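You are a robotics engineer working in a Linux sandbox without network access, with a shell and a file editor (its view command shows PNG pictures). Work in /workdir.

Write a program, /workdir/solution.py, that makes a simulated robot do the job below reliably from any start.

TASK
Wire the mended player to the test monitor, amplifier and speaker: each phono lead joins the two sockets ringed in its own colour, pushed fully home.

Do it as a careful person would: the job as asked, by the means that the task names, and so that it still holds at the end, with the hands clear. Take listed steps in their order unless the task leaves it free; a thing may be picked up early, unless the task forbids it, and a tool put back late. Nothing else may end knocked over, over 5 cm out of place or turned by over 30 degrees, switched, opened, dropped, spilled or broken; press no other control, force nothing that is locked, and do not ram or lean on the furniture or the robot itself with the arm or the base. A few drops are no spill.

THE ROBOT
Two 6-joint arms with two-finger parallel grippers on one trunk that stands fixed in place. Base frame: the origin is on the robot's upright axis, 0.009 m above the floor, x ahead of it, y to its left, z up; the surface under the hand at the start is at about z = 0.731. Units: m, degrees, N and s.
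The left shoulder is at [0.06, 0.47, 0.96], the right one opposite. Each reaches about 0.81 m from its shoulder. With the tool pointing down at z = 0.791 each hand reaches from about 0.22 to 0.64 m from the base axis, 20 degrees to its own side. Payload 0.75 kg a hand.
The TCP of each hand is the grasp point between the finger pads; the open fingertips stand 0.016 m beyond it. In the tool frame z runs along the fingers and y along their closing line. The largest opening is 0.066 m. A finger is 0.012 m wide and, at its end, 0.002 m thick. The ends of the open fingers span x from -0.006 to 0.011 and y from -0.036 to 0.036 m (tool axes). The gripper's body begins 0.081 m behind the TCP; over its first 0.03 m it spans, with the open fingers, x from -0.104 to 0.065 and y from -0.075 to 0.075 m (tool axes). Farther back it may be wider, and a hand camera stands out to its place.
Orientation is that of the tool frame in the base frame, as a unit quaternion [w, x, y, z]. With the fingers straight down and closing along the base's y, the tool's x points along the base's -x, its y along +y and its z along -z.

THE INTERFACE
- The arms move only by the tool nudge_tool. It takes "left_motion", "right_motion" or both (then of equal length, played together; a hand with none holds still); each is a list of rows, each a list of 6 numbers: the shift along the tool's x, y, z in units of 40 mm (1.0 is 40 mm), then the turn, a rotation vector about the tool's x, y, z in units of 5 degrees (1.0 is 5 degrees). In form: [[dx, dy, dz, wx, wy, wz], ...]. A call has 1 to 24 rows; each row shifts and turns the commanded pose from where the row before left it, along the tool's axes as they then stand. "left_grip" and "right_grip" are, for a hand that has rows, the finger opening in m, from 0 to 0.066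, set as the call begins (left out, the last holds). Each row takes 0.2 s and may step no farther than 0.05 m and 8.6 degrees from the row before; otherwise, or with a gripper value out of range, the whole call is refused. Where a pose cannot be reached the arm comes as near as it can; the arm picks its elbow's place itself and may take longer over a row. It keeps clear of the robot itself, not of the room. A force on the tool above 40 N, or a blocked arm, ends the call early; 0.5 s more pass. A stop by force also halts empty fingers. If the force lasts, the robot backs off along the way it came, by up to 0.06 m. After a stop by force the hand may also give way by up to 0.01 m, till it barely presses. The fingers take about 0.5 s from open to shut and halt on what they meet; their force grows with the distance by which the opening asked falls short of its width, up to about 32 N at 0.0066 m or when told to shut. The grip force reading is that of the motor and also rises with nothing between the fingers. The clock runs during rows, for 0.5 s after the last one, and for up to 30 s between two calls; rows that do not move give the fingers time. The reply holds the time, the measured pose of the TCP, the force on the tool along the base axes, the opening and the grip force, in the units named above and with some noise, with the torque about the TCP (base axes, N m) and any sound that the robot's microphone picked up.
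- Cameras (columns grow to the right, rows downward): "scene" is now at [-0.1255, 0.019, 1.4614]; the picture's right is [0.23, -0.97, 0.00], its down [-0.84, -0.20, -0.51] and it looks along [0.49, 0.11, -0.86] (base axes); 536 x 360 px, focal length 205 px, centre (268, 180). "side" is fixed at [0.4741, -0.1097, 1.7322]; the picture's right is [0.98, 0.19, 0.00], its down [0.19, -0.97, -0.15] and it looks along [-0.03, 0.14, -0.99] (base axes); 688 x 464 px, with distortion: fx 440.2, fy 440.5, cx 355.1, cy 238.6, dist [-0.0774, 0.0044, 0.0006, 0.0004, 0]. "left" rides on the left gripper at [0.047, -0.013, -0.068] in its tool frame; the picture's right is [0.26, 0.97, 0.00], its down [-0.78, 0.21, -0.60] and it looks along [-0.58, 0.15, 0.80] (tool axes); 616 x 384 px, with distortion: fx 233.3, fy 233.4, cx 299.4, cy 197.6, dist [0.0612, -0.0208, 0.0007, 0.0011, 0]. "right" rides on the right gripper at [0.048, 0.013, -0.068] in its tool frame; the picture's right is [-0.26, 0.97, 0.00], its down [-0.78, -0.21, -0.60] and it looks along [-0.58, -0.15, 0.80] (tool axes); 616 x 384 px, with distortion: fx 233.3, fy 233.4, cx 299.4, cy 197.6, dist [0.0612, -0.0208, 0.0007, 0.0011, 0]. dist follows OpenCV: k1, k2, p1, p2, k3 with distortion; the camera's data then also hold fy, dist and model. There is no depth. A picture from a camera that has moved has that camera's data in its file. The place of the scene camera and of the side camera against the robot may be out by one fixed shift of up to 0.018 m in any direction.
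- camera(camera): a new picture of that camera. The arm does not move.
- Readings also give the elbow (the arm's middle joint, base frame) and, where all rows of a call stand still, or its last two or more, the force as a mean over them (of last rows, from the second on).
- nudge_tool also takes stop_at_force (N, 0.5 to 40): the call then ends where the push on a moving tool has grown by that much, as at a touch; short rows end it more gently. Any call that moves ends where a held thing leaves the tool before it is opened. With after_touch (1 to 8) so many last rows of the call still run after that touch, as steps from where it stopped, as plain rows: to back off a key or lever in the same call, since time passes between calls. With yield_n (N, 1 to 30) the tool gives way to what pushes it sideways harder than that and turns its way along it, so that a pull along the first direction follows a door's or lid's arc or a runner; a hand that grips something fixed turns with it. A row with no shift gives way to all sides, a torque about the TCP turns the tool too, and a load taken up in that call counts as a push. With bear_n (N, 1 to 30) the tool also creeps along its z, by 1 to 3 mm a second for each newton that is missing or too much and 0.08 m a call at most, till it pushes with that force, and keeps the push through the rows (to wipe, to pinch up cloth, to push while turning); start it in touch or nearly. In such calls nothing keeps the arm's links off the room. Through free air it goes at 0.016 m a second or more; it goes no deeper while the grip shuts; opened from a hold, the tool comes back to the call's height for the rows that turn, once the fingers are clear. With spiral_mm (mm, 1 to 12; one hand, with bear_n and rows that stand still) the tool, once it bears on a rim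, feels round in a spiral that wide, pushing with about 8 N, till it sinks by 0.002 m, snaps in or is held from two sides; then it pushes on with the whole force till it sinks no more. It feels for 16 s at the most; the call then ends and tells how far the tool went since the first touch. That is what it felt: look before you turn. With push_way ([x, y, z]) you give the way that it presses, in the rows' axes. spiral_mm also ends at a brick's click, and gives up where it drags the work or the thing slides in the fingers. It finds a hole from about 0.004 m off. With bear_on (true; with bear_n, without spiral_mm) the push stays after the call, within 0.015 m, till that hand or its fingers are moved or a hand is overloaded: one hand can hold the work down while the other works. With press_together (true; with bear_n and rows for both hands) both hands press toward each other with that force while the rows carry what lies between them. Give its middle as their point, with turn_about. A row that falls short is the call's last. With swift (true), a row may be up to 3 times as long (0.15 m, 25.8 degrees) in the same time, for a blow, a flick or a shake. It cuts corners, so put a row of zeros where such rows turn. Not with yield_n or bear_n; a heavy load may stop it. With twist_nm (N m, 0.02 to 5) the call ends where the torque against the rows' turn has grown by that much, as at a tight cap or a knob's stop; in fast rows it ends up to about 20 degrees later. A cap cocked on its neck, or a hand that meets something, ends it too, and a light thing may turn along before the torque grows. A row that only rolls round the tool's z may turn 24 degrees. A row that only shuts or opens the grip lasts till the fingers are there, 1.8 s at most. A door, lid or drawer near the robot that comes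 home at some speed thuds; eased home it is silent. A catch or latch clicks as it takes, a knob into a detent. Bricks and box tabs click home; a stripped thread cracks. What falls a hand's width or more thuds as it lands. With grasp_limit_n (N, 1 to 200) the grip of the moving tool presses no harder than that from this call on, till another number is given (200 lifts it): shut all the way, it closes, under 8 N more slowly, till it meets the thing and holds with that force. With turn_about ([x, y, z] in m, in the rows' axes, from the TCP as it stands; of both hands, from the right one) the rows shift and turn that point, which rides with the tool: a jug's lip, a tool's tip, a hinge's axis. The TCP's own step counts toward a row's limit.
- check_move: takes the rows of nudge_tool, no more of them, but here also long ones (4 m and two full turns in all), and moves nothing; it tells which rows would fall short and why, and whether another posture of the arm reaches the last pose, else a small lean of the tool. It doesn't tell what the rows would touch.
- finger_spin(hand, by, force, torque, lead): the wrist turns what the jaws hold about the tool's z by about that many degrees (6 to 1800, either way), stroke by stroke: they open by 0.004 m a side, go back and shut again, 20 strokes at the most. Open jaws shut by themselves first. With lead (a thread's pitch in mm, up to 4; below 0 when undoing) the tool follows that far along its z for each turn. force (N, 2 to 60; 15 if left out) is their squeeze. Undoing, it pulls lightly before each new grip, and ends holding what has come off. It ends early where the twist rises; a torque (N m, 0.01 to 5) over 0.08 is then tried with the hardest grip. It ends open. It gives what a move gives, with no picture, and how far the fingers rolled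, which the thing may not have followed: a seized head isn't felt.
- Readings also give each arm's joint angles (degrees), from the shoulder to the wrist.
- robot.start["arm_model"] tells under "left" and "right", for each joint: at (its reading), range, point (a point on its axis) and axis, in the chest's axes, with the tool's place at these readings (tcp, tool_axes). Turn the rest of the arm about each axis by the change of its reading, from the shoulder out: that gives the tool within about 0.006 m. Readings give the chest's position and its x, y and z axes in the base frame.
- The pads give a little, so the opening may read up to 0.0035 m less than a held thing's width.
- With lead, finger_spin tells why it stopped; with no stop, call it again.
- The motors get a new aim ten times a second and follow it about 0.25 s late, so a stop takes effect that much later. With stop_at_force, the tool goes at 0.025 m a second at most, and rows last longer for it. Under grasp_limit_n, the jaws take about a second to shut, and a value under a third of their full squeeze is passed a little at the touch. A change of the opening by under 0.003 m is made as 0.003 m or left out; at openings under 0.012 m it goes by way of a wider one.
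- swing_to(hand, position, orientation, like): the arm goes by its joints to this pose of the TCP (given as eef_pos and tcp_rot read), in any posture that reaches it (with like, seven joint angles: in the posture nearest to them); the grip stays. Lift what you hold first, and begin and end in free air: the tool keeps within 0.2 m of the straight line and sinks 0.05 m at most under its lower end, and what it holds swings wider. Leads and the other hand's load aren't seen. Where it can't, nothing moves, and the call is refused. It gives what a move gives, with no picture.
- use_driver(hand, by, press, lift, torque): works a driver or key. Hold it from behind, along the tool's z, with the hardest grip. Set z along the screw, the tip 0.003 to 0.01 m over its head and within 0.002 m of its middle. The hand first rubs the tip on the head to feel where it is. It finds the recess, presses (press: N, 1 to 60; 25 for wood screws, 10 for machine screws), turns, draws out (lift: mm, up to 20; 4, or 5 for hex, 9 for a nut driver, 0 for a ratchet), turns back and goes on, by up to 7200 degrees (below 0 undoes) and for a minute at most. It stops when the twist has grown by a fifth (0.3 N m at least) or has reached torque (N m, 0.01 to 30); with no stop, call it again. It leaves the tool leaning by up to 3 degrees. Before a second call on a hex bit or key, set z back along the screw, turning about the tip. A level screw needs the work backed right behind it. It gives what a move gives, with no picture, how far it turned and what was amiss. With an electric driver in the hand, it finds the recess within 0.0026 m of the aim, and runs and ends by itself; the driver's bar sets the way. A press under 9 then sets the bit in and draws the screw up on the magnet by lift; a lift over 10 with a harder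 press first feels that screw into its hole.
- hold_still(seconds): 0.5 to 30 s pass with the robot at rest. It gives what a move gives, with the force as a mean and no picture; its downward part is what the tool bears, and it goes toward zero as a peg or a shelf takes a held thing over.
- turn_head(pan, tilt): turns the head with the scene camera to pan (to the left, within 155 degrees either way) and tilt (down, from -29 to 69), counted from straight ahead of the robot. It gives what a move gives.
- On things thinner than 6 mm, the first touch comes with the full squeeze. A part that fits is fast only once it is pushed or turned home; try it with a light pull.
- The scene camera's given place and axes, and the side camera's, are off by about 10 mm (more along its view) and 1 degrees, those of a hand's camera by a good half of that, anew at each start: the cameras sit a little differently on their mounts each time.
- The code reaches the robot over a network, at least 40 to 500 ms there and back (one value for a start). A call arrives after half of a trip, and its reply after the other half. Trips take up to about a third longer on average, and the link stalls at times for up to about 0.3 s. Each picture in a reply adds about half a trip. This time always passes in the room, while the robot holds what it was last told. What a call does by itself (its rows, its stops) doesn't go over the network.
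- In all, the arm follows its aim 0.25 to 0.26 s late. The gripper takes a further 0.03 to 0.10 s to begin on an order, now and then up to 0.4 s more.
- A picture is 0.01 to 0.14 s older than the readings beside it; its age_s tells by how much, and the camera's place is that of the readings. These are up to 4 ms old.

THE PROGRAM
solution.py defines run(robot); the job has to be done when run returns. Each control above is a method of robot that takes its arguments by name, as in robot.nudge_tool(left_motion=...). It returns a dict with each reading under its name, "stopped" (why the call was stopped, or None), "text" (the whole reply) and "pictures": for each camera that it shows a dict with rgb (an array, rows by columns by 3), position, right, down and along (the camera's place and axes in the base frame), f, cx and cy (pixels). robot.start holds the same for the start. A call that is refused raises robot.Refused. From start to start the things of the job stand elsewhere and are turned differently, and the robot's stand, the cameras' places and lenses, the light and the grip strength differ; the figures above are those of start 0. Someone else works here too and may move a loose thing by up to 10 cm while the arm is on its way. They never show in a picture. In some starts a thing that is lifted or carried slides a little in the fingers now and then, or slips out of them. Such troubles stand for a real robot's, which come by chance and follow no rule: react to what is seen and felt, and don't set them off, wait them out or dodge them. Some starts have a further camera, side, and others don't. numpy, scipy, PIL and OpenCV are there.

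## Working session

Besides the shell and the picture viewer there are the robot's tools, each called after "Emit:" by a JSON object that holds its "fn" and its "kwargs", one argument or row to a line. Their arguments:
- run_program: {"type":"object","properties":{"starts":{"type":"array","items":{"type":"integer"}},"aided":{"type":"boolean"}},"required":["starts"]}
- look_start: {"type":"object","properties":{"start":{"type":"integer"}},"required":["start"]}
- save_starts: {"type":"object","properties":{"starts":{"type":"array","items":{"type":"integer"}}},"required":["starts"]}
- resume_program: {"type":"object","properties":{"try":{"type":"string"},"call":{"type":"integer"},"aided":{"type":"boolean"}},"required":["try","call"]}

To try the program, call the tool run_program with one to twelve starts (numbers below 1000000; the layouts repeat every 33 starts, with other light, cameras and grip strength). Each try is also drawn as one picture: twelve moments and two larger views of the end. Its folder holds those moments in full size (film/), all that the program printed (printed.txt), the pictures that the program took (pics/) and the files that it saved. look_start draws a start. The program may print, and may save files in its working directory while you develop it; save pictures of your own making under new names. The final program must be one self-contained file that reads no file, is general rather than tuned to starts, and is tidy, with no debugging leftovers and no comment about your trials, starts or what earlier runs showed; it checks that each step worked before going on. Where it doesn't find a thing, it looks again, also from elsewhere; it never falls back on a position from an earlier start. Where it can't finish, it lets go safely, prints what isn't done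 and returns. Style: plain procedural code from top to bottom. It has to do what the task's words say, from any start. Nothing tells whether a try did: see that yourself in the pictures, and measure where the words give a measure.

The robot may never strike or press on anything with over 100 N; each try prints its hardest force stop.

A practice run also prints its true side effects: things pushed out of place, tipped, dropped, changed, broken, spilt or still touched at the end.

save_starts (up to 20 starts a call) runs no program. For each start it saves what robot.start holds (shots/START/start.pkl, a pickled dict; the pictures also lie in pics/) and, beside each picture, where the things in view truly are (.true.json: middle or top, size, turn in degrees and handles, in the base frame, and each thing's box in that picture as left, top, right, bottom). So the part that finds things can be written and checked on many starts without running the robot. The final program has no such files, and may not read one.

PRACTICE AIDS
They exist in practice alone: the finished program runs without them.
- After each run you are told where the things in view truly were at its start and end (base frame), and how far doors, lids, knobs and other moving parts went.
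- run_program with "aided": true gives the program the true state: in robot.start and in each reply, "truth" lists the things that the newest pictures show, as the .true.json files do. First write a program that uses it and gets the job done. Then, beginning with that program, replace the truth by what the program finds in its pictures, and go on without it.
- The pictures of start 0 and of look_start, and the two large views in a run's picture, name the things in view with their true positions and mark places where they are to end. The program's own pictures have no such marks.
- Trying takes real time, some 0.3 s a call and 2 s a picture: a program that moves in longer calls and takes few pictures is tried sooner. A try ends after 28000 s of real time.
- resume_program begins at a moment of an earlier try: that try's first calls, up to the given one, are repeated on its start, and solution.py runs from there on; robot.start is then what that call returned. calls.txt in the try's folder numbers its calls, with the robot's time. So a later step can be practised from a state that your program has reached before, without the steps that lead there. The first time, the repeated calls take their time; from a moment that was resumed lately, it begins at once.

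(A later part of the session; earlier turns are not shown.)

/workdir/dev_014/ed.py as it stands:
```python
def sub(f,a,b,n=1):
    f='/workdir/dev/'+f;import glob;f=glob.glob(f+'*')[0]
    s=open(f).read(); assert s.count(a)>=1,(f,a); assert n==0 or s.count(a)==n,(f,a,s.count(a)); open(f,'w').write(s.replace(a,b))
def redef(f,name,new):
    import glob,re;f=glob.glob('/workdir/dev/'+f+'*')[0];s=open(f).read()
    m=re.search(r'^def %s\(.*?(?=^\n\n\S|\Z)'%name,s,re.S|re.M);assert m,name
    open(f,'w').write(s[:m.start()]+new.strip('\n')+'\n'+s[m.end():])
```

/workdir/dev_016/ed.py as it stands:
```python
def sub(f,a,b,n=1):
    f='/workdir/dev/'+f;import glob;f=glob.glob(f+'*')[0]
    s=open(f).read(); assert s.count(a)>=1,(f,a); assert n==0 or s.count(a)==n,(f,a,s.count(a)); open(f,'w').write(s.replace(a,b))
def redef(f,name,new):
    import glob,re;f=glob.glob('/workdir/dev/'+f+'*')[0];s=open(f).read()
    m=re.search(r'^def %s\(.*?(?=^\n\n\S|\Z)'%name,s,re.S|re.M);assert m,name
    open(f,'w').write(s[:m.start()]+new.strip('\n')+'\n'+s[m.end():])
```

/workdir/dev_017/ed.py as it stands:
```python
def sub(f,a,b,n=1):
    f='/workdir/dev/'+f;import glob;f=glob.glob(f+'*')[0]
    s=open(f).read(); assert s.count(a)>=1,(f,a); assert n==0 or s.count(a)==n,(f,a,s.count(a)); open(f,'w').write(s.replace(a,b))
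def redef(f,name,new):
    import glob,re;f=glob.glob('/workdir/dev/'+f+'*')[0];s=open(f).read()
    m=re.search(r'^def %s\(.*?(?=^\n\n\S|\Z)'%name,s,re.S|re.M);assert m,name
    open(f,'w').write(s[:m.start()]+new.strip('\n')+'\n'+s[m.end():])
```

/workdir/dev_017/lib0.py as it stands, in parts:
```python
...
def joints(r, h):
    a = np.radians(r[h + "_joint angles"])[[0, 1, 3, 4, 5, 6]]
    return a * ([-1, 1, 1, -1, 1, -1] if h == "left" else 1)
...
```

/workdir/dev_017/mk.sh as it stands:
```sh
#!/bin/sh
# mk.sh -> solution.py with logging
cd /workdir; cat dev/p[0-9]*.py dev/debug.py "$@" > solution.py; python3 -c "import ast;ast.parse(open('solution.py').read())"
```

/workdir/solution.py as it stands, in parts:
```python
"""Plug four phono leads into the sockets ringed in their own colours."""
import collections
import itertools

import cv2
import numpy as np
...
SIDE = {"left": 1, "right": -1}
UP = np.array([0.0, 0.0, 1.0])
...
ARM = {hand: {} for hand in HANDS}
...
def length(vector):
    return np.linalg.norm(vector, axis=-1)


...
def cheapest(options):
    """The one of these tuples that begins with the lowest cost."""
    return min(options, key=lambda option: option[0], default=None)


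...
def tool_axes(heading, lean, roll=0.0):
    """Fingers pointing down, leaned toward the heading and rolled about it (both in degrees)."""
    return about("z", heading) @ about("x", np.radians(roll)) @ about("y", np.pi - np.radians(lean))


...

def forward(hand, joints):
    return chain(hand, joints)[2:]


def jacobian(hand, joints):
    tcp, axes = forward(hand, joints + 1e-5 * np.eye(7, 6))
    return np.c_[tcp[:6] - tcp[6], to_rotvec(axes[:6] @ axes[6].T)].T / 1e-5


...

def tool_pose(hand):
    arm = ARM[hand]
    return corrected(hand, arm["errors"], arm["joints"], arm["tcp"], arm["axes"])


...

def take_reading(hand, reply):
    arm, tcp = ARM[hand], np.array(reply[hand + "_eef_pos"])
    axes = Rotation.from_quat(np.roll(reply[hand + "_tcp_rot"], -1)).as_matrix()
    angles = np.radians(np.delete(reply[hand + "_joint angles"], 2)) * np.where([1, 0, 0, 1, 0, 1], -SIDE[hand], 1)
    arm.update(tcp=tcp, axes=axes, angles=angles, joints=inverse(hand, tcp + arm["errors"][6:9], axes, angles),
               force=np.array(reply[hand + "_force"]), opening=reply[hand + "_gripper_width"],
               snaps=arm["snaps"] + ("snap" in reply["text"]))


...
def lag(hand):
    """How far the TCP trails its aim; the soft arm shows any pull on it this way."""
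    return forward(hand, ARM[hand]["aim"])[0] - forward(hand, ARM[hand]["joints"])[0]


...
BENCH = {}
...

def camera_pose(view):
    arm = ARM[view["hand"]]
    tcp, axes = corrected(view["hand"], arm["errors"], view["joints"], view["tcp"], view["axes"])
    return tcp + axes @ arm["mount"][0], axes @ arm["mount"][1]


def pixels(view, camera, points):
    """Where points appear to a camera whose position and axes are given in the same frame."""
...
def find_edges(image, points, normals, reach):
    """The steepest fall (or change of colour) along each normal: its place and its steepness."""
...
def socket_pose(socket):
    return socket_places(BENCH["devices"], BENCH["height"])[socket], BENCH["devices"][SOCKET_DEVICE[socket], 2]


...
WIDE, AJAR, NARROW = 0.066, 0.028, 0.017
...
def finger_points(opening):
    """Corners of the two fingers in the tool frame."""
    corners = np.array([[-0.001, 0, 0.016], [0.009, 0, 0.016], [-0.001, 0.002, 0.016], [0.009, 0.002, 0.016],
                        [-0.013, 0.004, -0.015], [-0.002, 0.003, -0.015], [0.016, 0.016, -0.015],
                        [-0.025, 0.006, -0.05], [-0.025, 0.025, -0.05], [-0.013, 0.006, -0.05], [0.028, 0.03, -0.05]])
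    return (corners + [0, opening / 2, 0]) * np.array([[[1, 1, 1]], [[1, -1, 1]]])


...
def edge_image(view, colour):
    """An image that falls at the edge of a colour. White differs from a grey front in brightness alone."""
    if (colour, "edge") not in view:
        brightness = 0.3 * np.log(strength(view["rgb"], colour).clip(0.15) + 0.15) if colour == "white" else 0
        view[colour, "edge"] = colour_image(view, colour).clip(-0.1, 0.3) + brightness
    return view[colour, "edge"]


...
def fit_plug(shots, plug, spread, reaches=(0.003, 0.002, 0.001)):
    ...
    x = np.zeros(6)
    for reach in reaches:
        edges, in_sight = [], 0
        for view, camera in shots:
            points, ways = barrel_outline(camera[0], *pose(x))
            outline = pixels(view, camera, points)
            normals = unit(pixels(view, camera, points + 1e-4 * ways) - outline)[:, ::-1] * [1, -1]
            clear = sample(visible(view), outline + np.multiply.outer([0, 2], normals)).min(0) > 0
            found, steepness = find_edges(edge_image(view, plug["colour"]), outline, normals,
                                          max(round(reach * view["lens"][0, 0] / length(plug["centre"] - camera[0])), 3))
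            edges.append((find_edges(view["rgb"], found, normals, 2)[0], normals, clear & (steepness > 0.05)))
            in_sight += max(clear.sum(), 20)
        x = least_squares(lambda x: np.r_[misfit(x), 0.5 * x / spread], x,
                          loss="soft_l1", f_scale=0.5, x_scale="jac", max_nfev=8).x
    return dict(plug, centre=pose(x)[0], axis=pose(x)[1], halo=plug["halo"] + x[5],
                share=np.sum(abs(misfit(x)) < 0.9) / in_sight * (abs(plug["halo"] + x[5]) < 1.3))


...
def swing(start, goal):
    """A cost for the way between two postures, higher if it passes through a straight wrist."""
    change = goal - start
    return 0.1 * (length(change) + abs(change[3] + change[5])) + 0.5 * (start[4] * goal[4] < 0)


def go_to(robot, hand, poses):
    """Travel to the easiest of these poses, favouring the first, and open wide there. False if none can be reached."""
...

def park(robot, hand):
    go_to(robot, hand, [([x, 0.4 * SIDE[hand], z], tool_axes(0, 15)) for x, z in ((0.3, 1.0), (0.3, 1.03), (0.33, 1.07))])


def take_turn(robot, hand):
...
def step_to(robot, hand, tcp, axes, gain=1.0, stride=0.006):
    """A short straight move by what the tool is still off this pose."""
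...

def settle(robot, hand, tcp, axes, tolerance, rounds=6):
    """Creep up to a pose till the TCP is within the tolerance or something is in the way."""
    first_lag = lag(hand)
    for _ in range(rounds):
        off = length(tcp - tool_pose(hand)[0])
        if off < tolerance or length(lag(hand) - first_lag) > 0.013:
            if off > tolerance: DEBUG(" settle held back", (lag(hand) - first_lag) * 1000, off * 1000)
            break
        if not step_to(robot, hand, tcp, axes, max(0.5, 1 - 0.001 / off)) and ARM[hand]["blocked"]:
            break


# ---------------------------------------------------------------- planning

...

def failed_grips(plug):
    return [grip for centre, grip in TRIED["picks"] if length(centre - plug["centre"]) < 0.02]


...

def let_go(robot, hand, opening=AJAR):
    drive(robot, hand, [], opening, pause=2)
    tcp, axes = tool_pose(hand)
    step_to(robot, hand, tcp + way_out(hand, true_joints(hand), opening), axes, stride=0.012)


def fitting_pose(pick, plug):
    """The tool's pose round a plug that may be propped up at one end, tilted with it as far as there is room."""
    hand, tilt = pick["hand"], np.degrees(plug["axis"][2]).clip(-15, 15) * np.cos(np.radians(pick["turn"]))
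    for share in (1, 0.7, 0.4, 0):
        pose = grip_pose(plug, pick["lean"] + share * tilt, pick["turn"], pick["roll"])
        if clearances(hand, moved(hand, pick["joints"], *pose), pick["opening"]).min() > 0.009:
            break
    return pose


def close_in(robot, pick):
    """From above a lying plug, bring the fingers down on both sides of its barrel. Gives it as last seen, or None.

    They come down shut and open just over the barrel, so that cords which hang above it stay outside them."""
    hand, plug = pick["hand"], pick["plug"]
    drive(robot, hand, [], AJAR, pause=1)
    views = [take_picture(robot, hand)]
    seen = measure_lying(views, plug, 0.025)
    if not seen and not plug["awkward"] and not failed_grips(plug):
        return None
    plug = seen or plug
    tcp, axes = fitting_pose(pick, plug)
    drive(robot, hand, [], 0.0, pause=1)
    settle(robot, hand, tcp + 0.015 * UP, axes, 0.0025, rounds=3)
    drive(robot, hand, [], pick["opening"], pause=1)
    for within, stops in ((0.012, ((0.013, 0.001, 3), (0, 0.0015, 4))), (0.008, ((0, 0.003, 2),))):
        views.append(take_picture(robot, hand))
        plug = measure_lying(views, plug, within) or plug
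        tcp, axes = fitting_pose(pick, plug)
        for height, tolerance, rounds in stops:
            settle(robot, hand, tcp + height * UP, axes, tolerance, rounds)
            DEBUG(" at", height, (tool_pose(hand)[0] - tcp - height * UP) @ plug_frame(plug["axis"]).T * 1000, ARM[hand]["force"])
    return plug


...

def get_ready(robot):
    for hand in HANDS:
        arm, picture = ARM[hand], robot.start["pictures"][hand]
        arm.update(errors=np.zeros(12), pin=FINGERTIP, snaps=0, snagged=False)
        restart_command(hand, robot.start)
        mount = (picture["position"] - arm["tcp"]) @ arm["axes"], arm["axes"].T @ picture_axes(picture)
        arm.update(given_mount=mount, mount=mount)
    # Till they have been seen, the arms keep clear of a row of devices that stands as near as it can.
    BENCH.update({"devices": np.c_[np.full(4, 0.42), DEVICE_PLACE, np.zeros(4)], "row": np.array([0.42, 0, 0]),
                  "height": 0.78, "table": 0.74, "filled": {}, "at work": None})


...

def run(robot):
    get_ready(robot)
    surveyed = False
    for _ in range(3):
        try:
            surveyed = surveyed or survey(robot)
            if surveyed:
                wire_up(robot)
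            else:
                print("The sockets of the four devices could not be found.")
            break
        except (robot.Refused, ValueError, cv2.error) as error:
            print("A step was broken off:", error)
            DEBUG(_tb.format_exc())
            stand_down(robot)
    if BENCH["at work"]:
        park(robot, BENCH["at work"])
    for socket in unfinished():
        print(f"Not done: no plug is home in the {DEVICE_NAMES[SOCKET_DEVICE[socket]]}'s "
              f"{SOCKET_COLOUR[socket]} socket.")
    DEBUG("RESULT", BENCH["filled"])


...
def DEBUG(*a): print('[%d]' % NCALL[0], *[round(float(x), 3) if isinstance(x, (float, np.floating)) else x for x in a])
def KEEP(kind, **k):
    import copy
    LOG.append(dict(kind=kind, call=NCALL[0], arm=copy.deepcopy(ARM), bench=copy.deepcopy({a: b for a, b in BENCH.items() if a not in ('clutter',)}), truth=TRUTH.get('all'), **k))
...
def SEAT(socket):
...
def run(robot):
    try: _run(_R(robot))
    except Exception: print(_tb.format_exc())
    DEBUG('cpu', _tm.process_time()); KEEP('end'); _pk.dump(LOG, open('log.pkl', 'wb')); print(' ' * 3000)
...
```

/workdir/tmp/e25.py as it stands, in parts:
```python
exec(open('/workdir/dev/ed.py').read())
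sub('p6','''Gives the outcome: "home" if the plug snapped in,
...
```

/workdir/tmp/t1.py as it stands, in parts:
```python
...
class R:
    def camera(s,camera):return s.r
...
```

View /workdir/tmp/a.png

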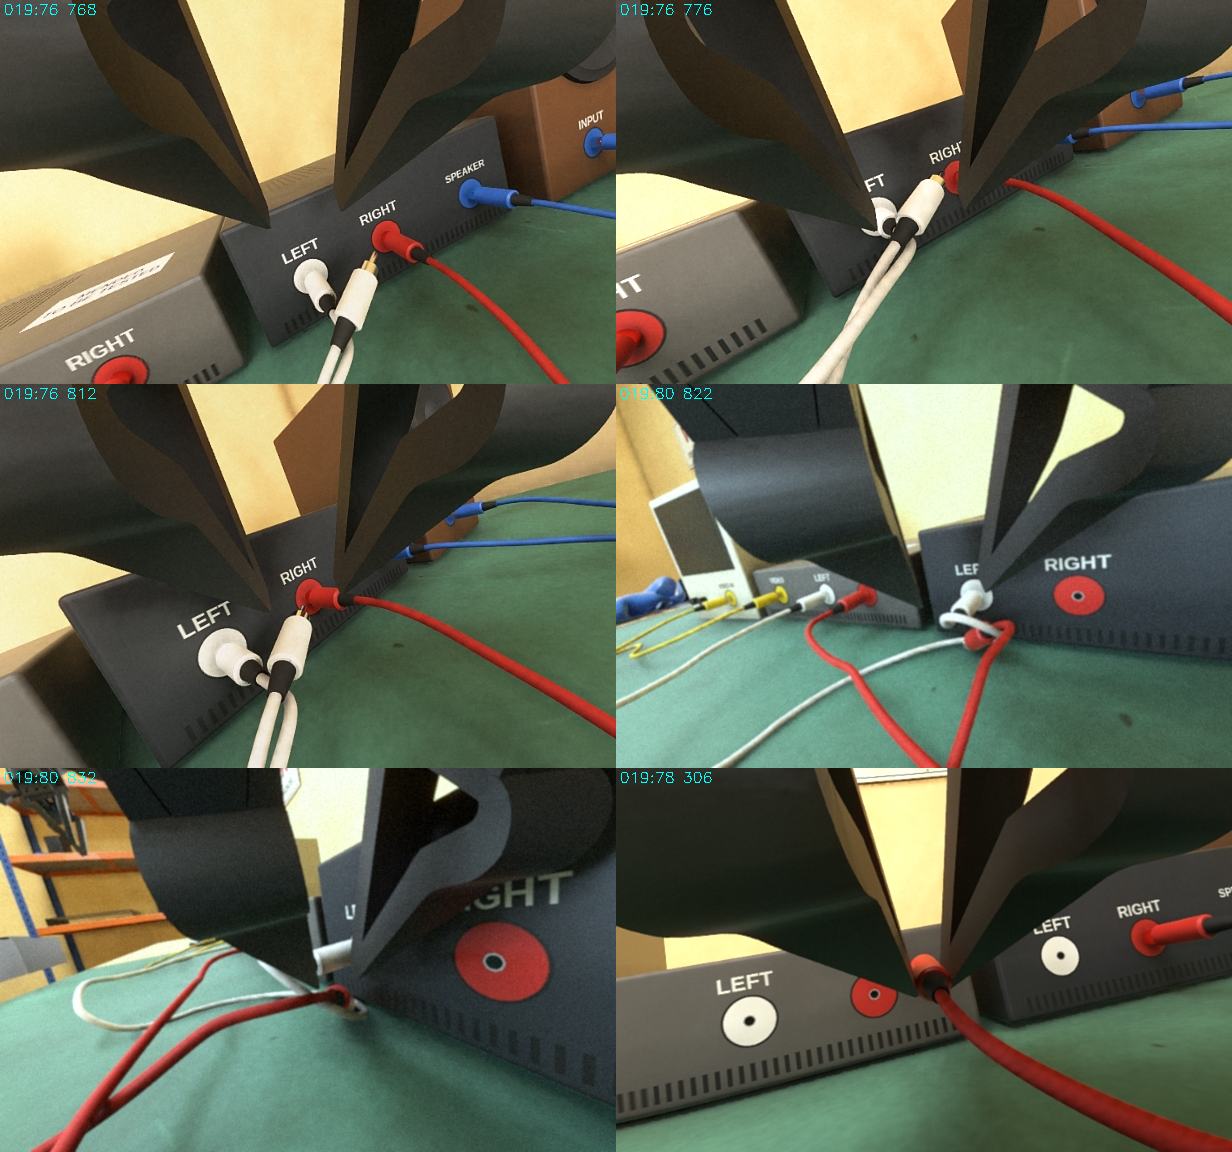

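```bash
cd /workdir && sed -n 110,283p dev/p2_vision.py; cat dev/lint.py; awk 'length>120 && !/DEBUG|KEEP/ {print FILENAME": "FNR": "$0}' dev/p[1-7]*.py
```

```text
    normals = unit(pixels(view, (position, axes), points + 1e-4 * ways) - pixels(view, (position, axes), points))
    normals = normals[:, ::-1] * [1, -1]
    shifts = np.array(list(itertools.product(np.arange(-0.015, 0.0151, 0.0015), repeat=3)))
    outlines = pixels(view, (position, axes), points - shifts[:, None])
    contrast = (sample(image, outlines + 4 * normals) - sample(image, outlines - 4 * normals)).mean(1)
    change = np.r_[shifts[np.argmax(contrast - 100 * length(shifts) ** 2)], 0, 0, 0]
    for reach in (6, 4, 3, 3):
        found, _ = find_edges(-image, pixels(view, mount(change), points), normals, reach)
        change = least_squares(
            lambda x: np.r_[((pixels(view, mount(x), points) - found) * normals).sum(1), x[3:] / 0.01],
            change, loss="cauchy", f_scale=reach / 6, x_scale="jac").x
    ARM[hand]["mount"] = mount(change)


# ------------------------------------------------------------- the sockets

def ellipse_points(ellipse):
    """Points round an OpenCV ellipse, their normals and the matrix that maps it to the unit circle."""
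    turn = np.linspace(0, 2 * np.pi, 48, endpoint=False)
    circle = np.c_[np.cos(turn), np.sin(turn)]
    shape = about("z", np.radians(ellipse[2]))[:2, :2] * np.array(ellipse[1]) / 2
    return ellipse[0] + circle @ shape.T, unit(circle @ np.linalg.inv(shape)), np.linalg.inv(shape)


def ring_outline(image, contour):
    """The exact outline of a blob if it is an ellipse with a dark middle."""
    if len(contour) < 20 or cv2.contourArea(contour, True) > -30:
        return None
    ellipse = cv2.fitEllipse(contour)
    short, long = sorted(ellipse[1])
    if not (short > 6 and long < 150 and abs(4 * cv2.contourArea(contour) / (np.pi * short * long) - 1) < 0.05):
        return None
    found, _ = find_edges(image, *ellipse_points(ellipse)[:2], 3)
    ellipse = cv2.fitEllipse(found.astype(np.float32))
    points, _, to_circle = ellipse_points(ellipse)
    spokes = found - ellipse[0]
    scatter = np.std(length(spokes) * (1 - 1 / length(spokes @ to_circle.T)))
    middle, band = sample(image, ellipse[0] + np.multiply.outer([0, 0.6], spokes))
    return points[::4] if scatter < 0.13 + 0.003 * long and middle[0] < 0.9 * np.percentile(band, 30) else None


def find_rings(view):
    """The coloured socket rings in a picture, as lines of sight to their outlines."""
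    if "rings" in view:
        return view["rings"]
    rings = view["rings"] = []
    readings = {key: view[key] for key in ("hand", "joints", "tcp", "axes")}
    for colour in COLOURS:
        image, middles = strength(view["rgb"], colour), []
        for level in (0.9, 0.65, 0.45, 0.3, 0.2, 0.12):
            for contour in cv2.findContours(np.uint8(image > level), cv2.RETR_LIST, cv2.CHAIN_APPROX_NONE)[0]:
                outline = ring_outline(image, contour)
                if outline is not None and all(length(outline.mean(0) - middle) > 5 for middle in middles):
                    middles.append(outline.mean(0))
                    rings.append(dict(colour=colour, view=readings, rays=rays(view, outline)))
    return rings


def ring_position(ring):
    """A ring's rough place, from its direction and apparent size."""
    position, axes = camera_pose(ring["view"])
    sights = unit(ring["rays"])
    spread = np.sqrt(2 * np.linalg.eigvalsh(np.cov(sights.T, bias=True))[-1])
    return position + axes @ unit(sights.mean(0)) * RING_RADIUS / spread


def ring_misfit(position, axes, sights, centre, yaw):
    """How far lines of sight pass from the outline of upright rings, in milliradians."""
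    normal = np.stack([np.cos(yaw), np.sin(yaw), 0 * yaw], -1)[..., None, :]
    sights = sights @ np.swapaxes(axes, -1, -2)
    toward = (centre - position)[..., None, :]
    facing = np.maximum((sights * normal).sum(-1, keepdims=True), 0.02)
    depth = (toward * normal).sum(-1, keepdims=True) / facing
    spokes = depth * sights - toward
    slope = (unit(spokes) - normal * (unit(spokes) * sights).sum(-1, keepdims=True) / facing) @ axes[..., :2]
    return 1000 * (length(spokes) - RING_RADIUS) / length(slope * depth)


def ring_pose(ring):
    """A ring's place and its socket's heading, or None if it is too far off or not at the height of the sockets."""
    eye, axes = camera_pose(ring["view"])
    x = least_squares(lambda x: ring_misfit(eye, axes, ring["rays"], x[:3], x[3]),
                      np.r_[ring_position(ring), BENCH["row"][2]], x_scale="jac", max_nfev=20).x
    place = eye + (x[:3] - eye) * (BENCH["height"] - eye[2]) / (x[2] - eye[2])
    sound = length(place - eye) < 0.25 and length(place - x[:3]) < 0.02 and abs(x[3] - BENCH["row"][2]) < 0.9
    return (place, x[3]) if sound else None


def socket_places(devices, height):
    x, y, yaw = devices[SOCKET_DEVICE].T
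    return np.c_[x - SOCKET_OFFSET * np.sin(yaw), y + SOCKET_OFFSET * np.cos(yaw), np.full(len(x), height)]


def socket_pose(socket):
    return socket_places(BENCH["devices"], BENCH["height"])[socket], BENCH["devices"][SOCKET_DEVICE[socket], 2]


def device_pose(socket, place, yaw):
    """Where a device stands if its socket has this pose."""
    return np.r_[place[:2] + SOCKET_OFFSET[socket] * np.array([np.sin(yaw), -np.cos(yaw)]), yaw]


def match_rings(rings, places, tolerance):
    """Pairs of a ring and the socket of its colour that lies within the tolerance."""
    pairs = []
    for ring in rings:
        distances = length(places - ring_position(ring)) + (np.array(SOCKET_COLOUR) != ring["colour"])
        if distances.min() < tolerance:
            pairs.append((ring, distances.argmin()))
    return pairs


def guess_bench(rings):
    """Place a straight row of devices where it explains the most rings. False if they show too few sockets."""
    row = np.c_[np.zeros(4), DEVICE_PLACE, np.zeros(4)]
    guesses = [(row + (ring_position(ring) - place) * [1, 1, 0], ring_position(ring)[2])
               for ring in rings for place, colour in zip(socket_places(row, 0), SOCKET_COLOUR)
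               if colour == ring["colour"]]
    best = max(guesses, default=None, key=lambda guess: sum(
        len(match_rings(rings, socket_places(*guess), tolerance)) for tolerance in (0.04, 0.07)))
    if not best or len({socket for _, socket in match_rings(rings, socket_places(*best), 0.08)}) < 5:
        return False
    BENCH["devices"], BENCH["height"] = best
    return True


def calibrate(rings, tolerance):
    """Fit the devices' places and both arms' joint offsets to all the rings seen. Gives the matches."""
    pairs = match_rings(rings, socket_places(BENCH["devices"], BENCH["height"]), tolerance)
    seen = {hand: [np.array(column) for column in zip(*[
        (ring["view"]["joints"], ring["view"]["tcp"], ring["view"]["axes"], ring["rays"], socket)
        for ring, socket in pairs if ring["view"]["hand"] == hand])] for hand in HANDS}
    arm_spread = np.r_[np.radians([1, 0.6, 0.6, 2.5, 2.5, 2.5]), 0.004, 0.004, 0.002, 0.01, 0.01, 0.01]
    row_spread = np.array([[0.02, 0.02, 0.15], [1, 1, 1], [0.002, 0.002, 0.005], [0.02, 0.02, 0.15]])

    def misfit(x, exact):
        devices, arms = x[:12].reshape(4, 3), x[13:].reshape(2, -1)
        in_row = (devices - devices[1]) @ about("z", devices[1, 2]) - np.outer(DEVICE_PLACE, [0, 1, 0])
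        # The readings are about right with the tool pointing down, so their shift makes up for the wrist's offset.
        parts = [(arms - np.outer(WRIST_TO_TCP * arms[:, 4], np.eye(12)[6])) / arm_spread, in_row / row_spread]
        for hand, arm in zip(HANDS, arms):
            if seen[hand]:
                joints, tcp, axes, sights, sockets = seen[hand]
                tcp, axes = corrected(hand, arm, joints, tcp, axes)
                position, axes = tcp + axes @ ARM[hand]["mount"][0], axes @ ARM[hand]["mount"][1]
                centres = socket_places(devices, x[12])[sockets]
                if exact:
                    parts.append(ring_misfit(position, axes, sights, centres, devices[SOCKET_DEVICE[sockets], 2]) / 4)
                else:
                    parts.append(200 * (unit((centres - position)[:, None] @ axes)[:, 0] - unit(sights.mean(1))))
        return np.concatenate([part.ravel() for part in parts])

    x = np.concatenate([BENCH["devices"].ravel(), [BENCH["height"]]] + [ARM[hand]["errors"] for hand in HANDS])
    for exact, loss, scale in ((False, "soft_l1", 2), (True, "soft_l1", 2), (True, "cauchy", 0.7)):
        x = least_squares(misfit, x, args=(exact,), loss=loss, f_scale=scale, x_scale="jac", max_nfev=30).x
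    BENCH.update(devices=x[:12].reshape(4, 3), row=x[3:6].copy(), height=x[12], table=x[12] - SOCKET_HEIGHT)
    for hand, arm in zip(HANDS, x[13:].reshape(2, -1)):
        ARM[hand]["errors"] = arm
    DEBUG("calibrate", len(rings), len(pairs), np.sqrt(np.mean(misfit(x, True)[36:] ** 2)))
    return pairs


def follow_devices(views):
    """Note where a device has been shifted or turned, from the rings of its empty sockets."""
    places, poses = socket_places(BENCH["devices"], BENCH["height"]), collections.defaultdict(list)
    for ring, socket in match_rings([ring for view in views for ring in find_rings(view)], places, 0.08):
        pose = ring_pose(ring)
        if pose and socket not in BENCH["filled"]:
            poses[SOCKET_DEVICE[socket]].append(device_pose(socket, *pose))
    for device, seen in poses.items():
        if length((np.median(seen, 0) - BENCH["devices"][device]) * [1, 1, 0.15]) > 0.007:
            DEBUG("device", device, (np.median(seen, 0) - BENCH["devices"][device]) * [1000, 1000, 57.3], len(seen))
            BENCH["devices"][device] = np.median(seen, 0)
# undefined / unused names in solution.py
import ast,builtins,sys,symtable
src=open(sys.argv[1] if len(sys.argv)>1 else '/workdir/solution.py').read();top=symtable.symtable(src,'s','exec')
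defined={s.get_name() for s in top.get_symbols() if s.is_assigned() or s.is_imported() or s.is_namespace()};used=set()
def walk(t):
    free={n for c in t.get_children() for n in walk(c)}
    for s in t.get_symbols():
        n=s.get_name()
        if s.is_global() and s.is_referenced():
            used.add(n)
            if n not in defined and not hasattr(builtins,n):print('undefined',n,t.get_name())
        if t is not top and s.is_local() and not s.is_referenced() and n not in free and n[0] not in '_.':print('unused local',n,t.get_name())
    return {s.get_name() for s in t.get_symbols() if s.is_free()}
walk(top);print('unused:',sorted(defined-used));print('long lines:',sum(len(l)>120 for l in src.split('\n') if 'DEBUG' not in l))
dev/p3_plugs.py: 96:                                           max(round(reach * view["lens"][0, 0] / length(plug["centre"] - camera[0])), 3))
dev/p3_plugs.py: 266:         for shape in (pixels(view, camera, body), *pixels(view, ARM[view["hand"]]["mount"], finger_points(view["opening"]))):
dev/p4_moves.py: 140:             found.append((np.maximum(1 - np.array([room / 0.015, margin / 0.3, abs(joints[4]) / 0.35]), 0) @ [3, 1.5, 2],
dev/p4_moves.py: 165:     go_to(robot, hand, [([x, 0.4 * SIDE[hand], z], tool_axes(0, 15)) for x, z in ((0.3, 1.0), (0.3, 1.03), (0.33, 1.07))])
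dev/p5_plan.py: 99:     left = [min([DETOUR + 0.5] + [cost for cost, _, other in others if other["socket"] != push["socket"]]) for push in pushes]
dev/p5_plan.py: 125:                     total = cost + 1.5 * onward[0] + pick["cost"] + lay["cost"] + 2 * swing(pick["joints"], lay["joints"])
dev/p6_handling.py: 37:     for ahead, up, pitch in ((0, 0, 0), (0.005, 0, 0), (-0.005, 0, 0), (0, 0, 0.3), (0, 0, -0.3), (0, 0.003, 0), (0, -0.003, 0)):
```

```bash
cd /workdir && python3 - <<'E'
exec(open('/workdir/dev/ed.py').read())
redef('p4','settle','''def settle(robot, hand, tcp, axes, tolerance, rounds=6):
    """Creep up to a pose till the TCP is within the tolerance. False if something is in the way."""
    first_lag = lag(hand)
    for _ in range(rounds):
        off = length(tcp - tool_pose(hand)[0])
        if off < tolerance:
            break
        step_to(robot, hand, tcp, axes, max(0.5, 1 - 0.001 / off))
        if ARM[hand]["blocked"] or length(lag(hand) - first_lag) > 0.013:
            DEBUG(" settle held back", (lag(hand) - first_lag) * 1000, off * 1000)
            return False
    return True
''')
sub('p6','''            settle(robot, hand, tcp + height * UP, axes, tolerance, rounds)
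''','''            if not settle(robot, hand, tcp + height * UP, axes, tolerance, rounds):
                return plug
''')
sub('p6','''    for share in (1, 0.7, 0.4, 0):
''','''    # One that hangs in the air would be squeezed out below the fingertips, so it is taken deeper.
    if plug["centre"][2] > BENCH["table"] + 0.025:
        plug = dict(plug, centre=plug["centre"] - 0.004 * UP)
    for share in (1, 0.7, 0.4, 0):
''')
sub('p3','''            found, steepness = find_edges(edge_image(view, plug["colour"]), outline, normals,
                                          max(round(reach * view["lens"][0, 0] / length(plug["centre"] - camera[0])), 3))
''','''            span = max(round(reach * view["lens"][0, 0] / length(plug["centre"] - camera[0])), 3)
            found, steepness = find_edges(edge_image(view, plug["colour"]), outline, normals, span)
''')
sub('p3','''        for shape in (pixels(view, camera, body), *pixels(view, ARM[view["hand"]]["mount"], finger_points(view["opening"]))):
''','''        fingers = pixels(view, ARM[view["hand"]]["mount"], finger_points(view["opening"]))
        for shape in (pixels(view, camera, body), *fingers):
''')
sub('p4','''            found.append((np.maximum(1 - np.array([room / 0.015, margin / 0.3, abs(joints[4]) / 0.35]), 0) @ [3, 1.5, 2],
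                          joints))
''','''            shortfalls = np.maximum(1 - np.array([room / 0.015, margin / 0.3, abs(joints[4]) / 0.35]), 0)
            found.append((shortfalls @ [3, 1.5, 2], joints))
''')
redef('p4','park','''def park(robot, hand):
    places = ((0.3, 1.0), (0.3, 1.03), (0.33, 1.07))
    go_to(robot, hand, [([x, 0.4 * SIDE[hand], z], tool_axes(0, 15)) for x, z in places])
''')
sub('p5','''other["socket"] != push["socket"]]) for push in pushes]''','''other["socket"] != push["socket"]])
            for push in pushes]''')
sub('p5','''                    total = cost + 1.5 * onward[0] + pick["cost"] + lay["cost"] + 2 * swing(pick["joints"], lay["joints"])
                    best = cheapest([best, (total, pick, lay)])''','''                    moving = pick["cost"] + lay["cost"] + 2 * swing(pick["joints"], lay["joints"])
                    best = cheapest([best, (cost + 1.5 * onward[0] + moving, pick, lay)])''')
sub('p6','''(0, 0, 0.3), (0, 0, -0.3), (0, 0.003, 0), (0, -0.003, 0)):''','''(0, 0, 0.3), (0, 0, -0.3),
                             (0, 0.003, 0), (0, -0.003, 0)):''')
E
cat > dev/final.py <<'E'
# build the tidy solution.py from the parts
import re,glob
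out=[]
for f in sorted(glob.glob('/workdir/dev/p[1-7]_*.py')):
    out+=[l for l in open(f) if not re.search(r'\b(DEBUG|KEEP|SEAT)\(',l)]
src=''.join(out);compile(src,'s','exec');open('/workdir/solution.py','w').write(src);print(len(out),'lines')
E
grep -hE "DEBUG|KEEP|SEAT\(" dev/p[1-7]_*.py | grep -vE "^ *(DEBUG|KEEP)\(" | cut -c1-90; grep -hE "(DEBUG|KEEP).*; " dev/p[1-7]_*.py | sed -E 's/.*\); /; /' | cut -c1-60; python3 dev/final.py; python3 dev/lint.py; python3 - <<'E'
import ast
t=ast.parse(open('/workdir/solution.py').read())
print([f.name for f in t.body if isinstance(f,ast.FunctionDef) and not ast.get_docstring(f)])
E
```

```text
    if min(t[0] for t in tried) > 0.3: DEBUG("route", hand, [round(t[0], 2) for t in tried
            if abs(true_joints(hand) - goal).max() > 0.1: DEBUG("off posture", np.degrees(
    f = max(fits, key=lambda fit: fit["share"] + 0.12 * (fit is fits[0])); DEBUG(" held", 
        for h in HANDS: DEBUG(h, len(views[h]), ARM[h]['errors'] * np.repeat([57.3, 57.3, 
; take_picture(robot, hand)
; take_picture(robot, hand)
; take_picture(robot, hand)
1772 lines
unused local row guess_bench
unused local colour seats
unused local view colour_of
unused local plug colour_of
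unused local colour fit_in_space
unused local centre fit_in_space
unused local x misfits
unused local centre fit_socket
unused local axis fit_socket
unused local points gap
unused local plug failed_grips
unused local plug pushes_for
unused local others pushes_for
unused local hands choose_draw
unused local shorter choose_draw
unused local place standing
unused local y look_at_mat
unused local x look_at_mat
unused local axes look_at_mat
unused local lean look_toward
unused local back look_toward
unused local up look_toward
unused local place look_toward
unused local heading look_toward
unused local robot look_at_devices
unused: ['run']
long lines: 0
['from_rotvec', 'to_rotvec', 'length', 'unit', 'wrap', 'direction', 'forward', 'jacobian', 'tool_pose', 'true_joints', 'take_reading', 'picture_axes', 'camera_pose', 'sample', 'socket_places', 'socket_pose', 'sample_top', 'park', 'heading_of', 'failed_grips', 'open_pushes', 'let_go', 'get_ready', 'unfinished', 'run']
```

```bash
cd /workdir && python3 - <<'E'
exec(open('/workdir/dev/ed.py').read())
def doc(p,head,text): sub(p,head+'\n',head+'\n    """'+text+'"""\n')
sub('p1','"""Plug four phono leads into the sockets ringed in their own colours."""','''"""Plug four phono leads into the sockets ringed in their own colours.

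The hand cameras find the rings, which also serve to calibrate the arms. Then one plug after another is
found on the mat, taken by its barrel, measured in the fingers, lined up and pushed in till it snaps home.
"""''')
doc('p1','def forward(hand, joints):','The TCP and the tool axes at these joint angles.')
doc('p1','def jacobian(hand, joints):','How the tool shifts and turns with each joint.')
doc('p1','def tool_pose(hand):','Where the tool truly is now.')
doc('p1','def take_reading(hand, reply):','Note what a reply tells of an arm, and count the snaps heard.')
doc('p2','def camera_pose(view):','The true position and axes of the camera that took this picture.')
doc('p2','def socket_pose(socket):',"The middle of a socket's ring, and the heading along which a plug goes in.")
doc('p4','def park(robot, hand):','Lift a hand clear of the work, on its own side.')
doc('p5','def failed_grips(plug):','The grips that have failed on a plug where it now lies.')
doc('p6','def let_go(robot, hand, opening=AJAR):','Open the fingers and lift them away.')
doc('p7','def get_ready(robot):','Set up what is known of the arms and the bench before anything has been seen.')
doc('p7','def run(robot):',"Wire up the devices, leave the hands clear, and tell what isn't done.")
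E
python3 dev/final.py; python3 dev/lint.py | grep -v "unused local"; sh dev/mk.sh; python3 dev/mock.py 019:76 4 2>&1 | tail -4 | cut -c1-160
```

```text
1787 lines
unused: ['run']
long lines: 0
41
 regrip 11.0
None
[ 20.7 -29.  130.1  -6.6  67.9  22.7] 76 10.135171890258789
```

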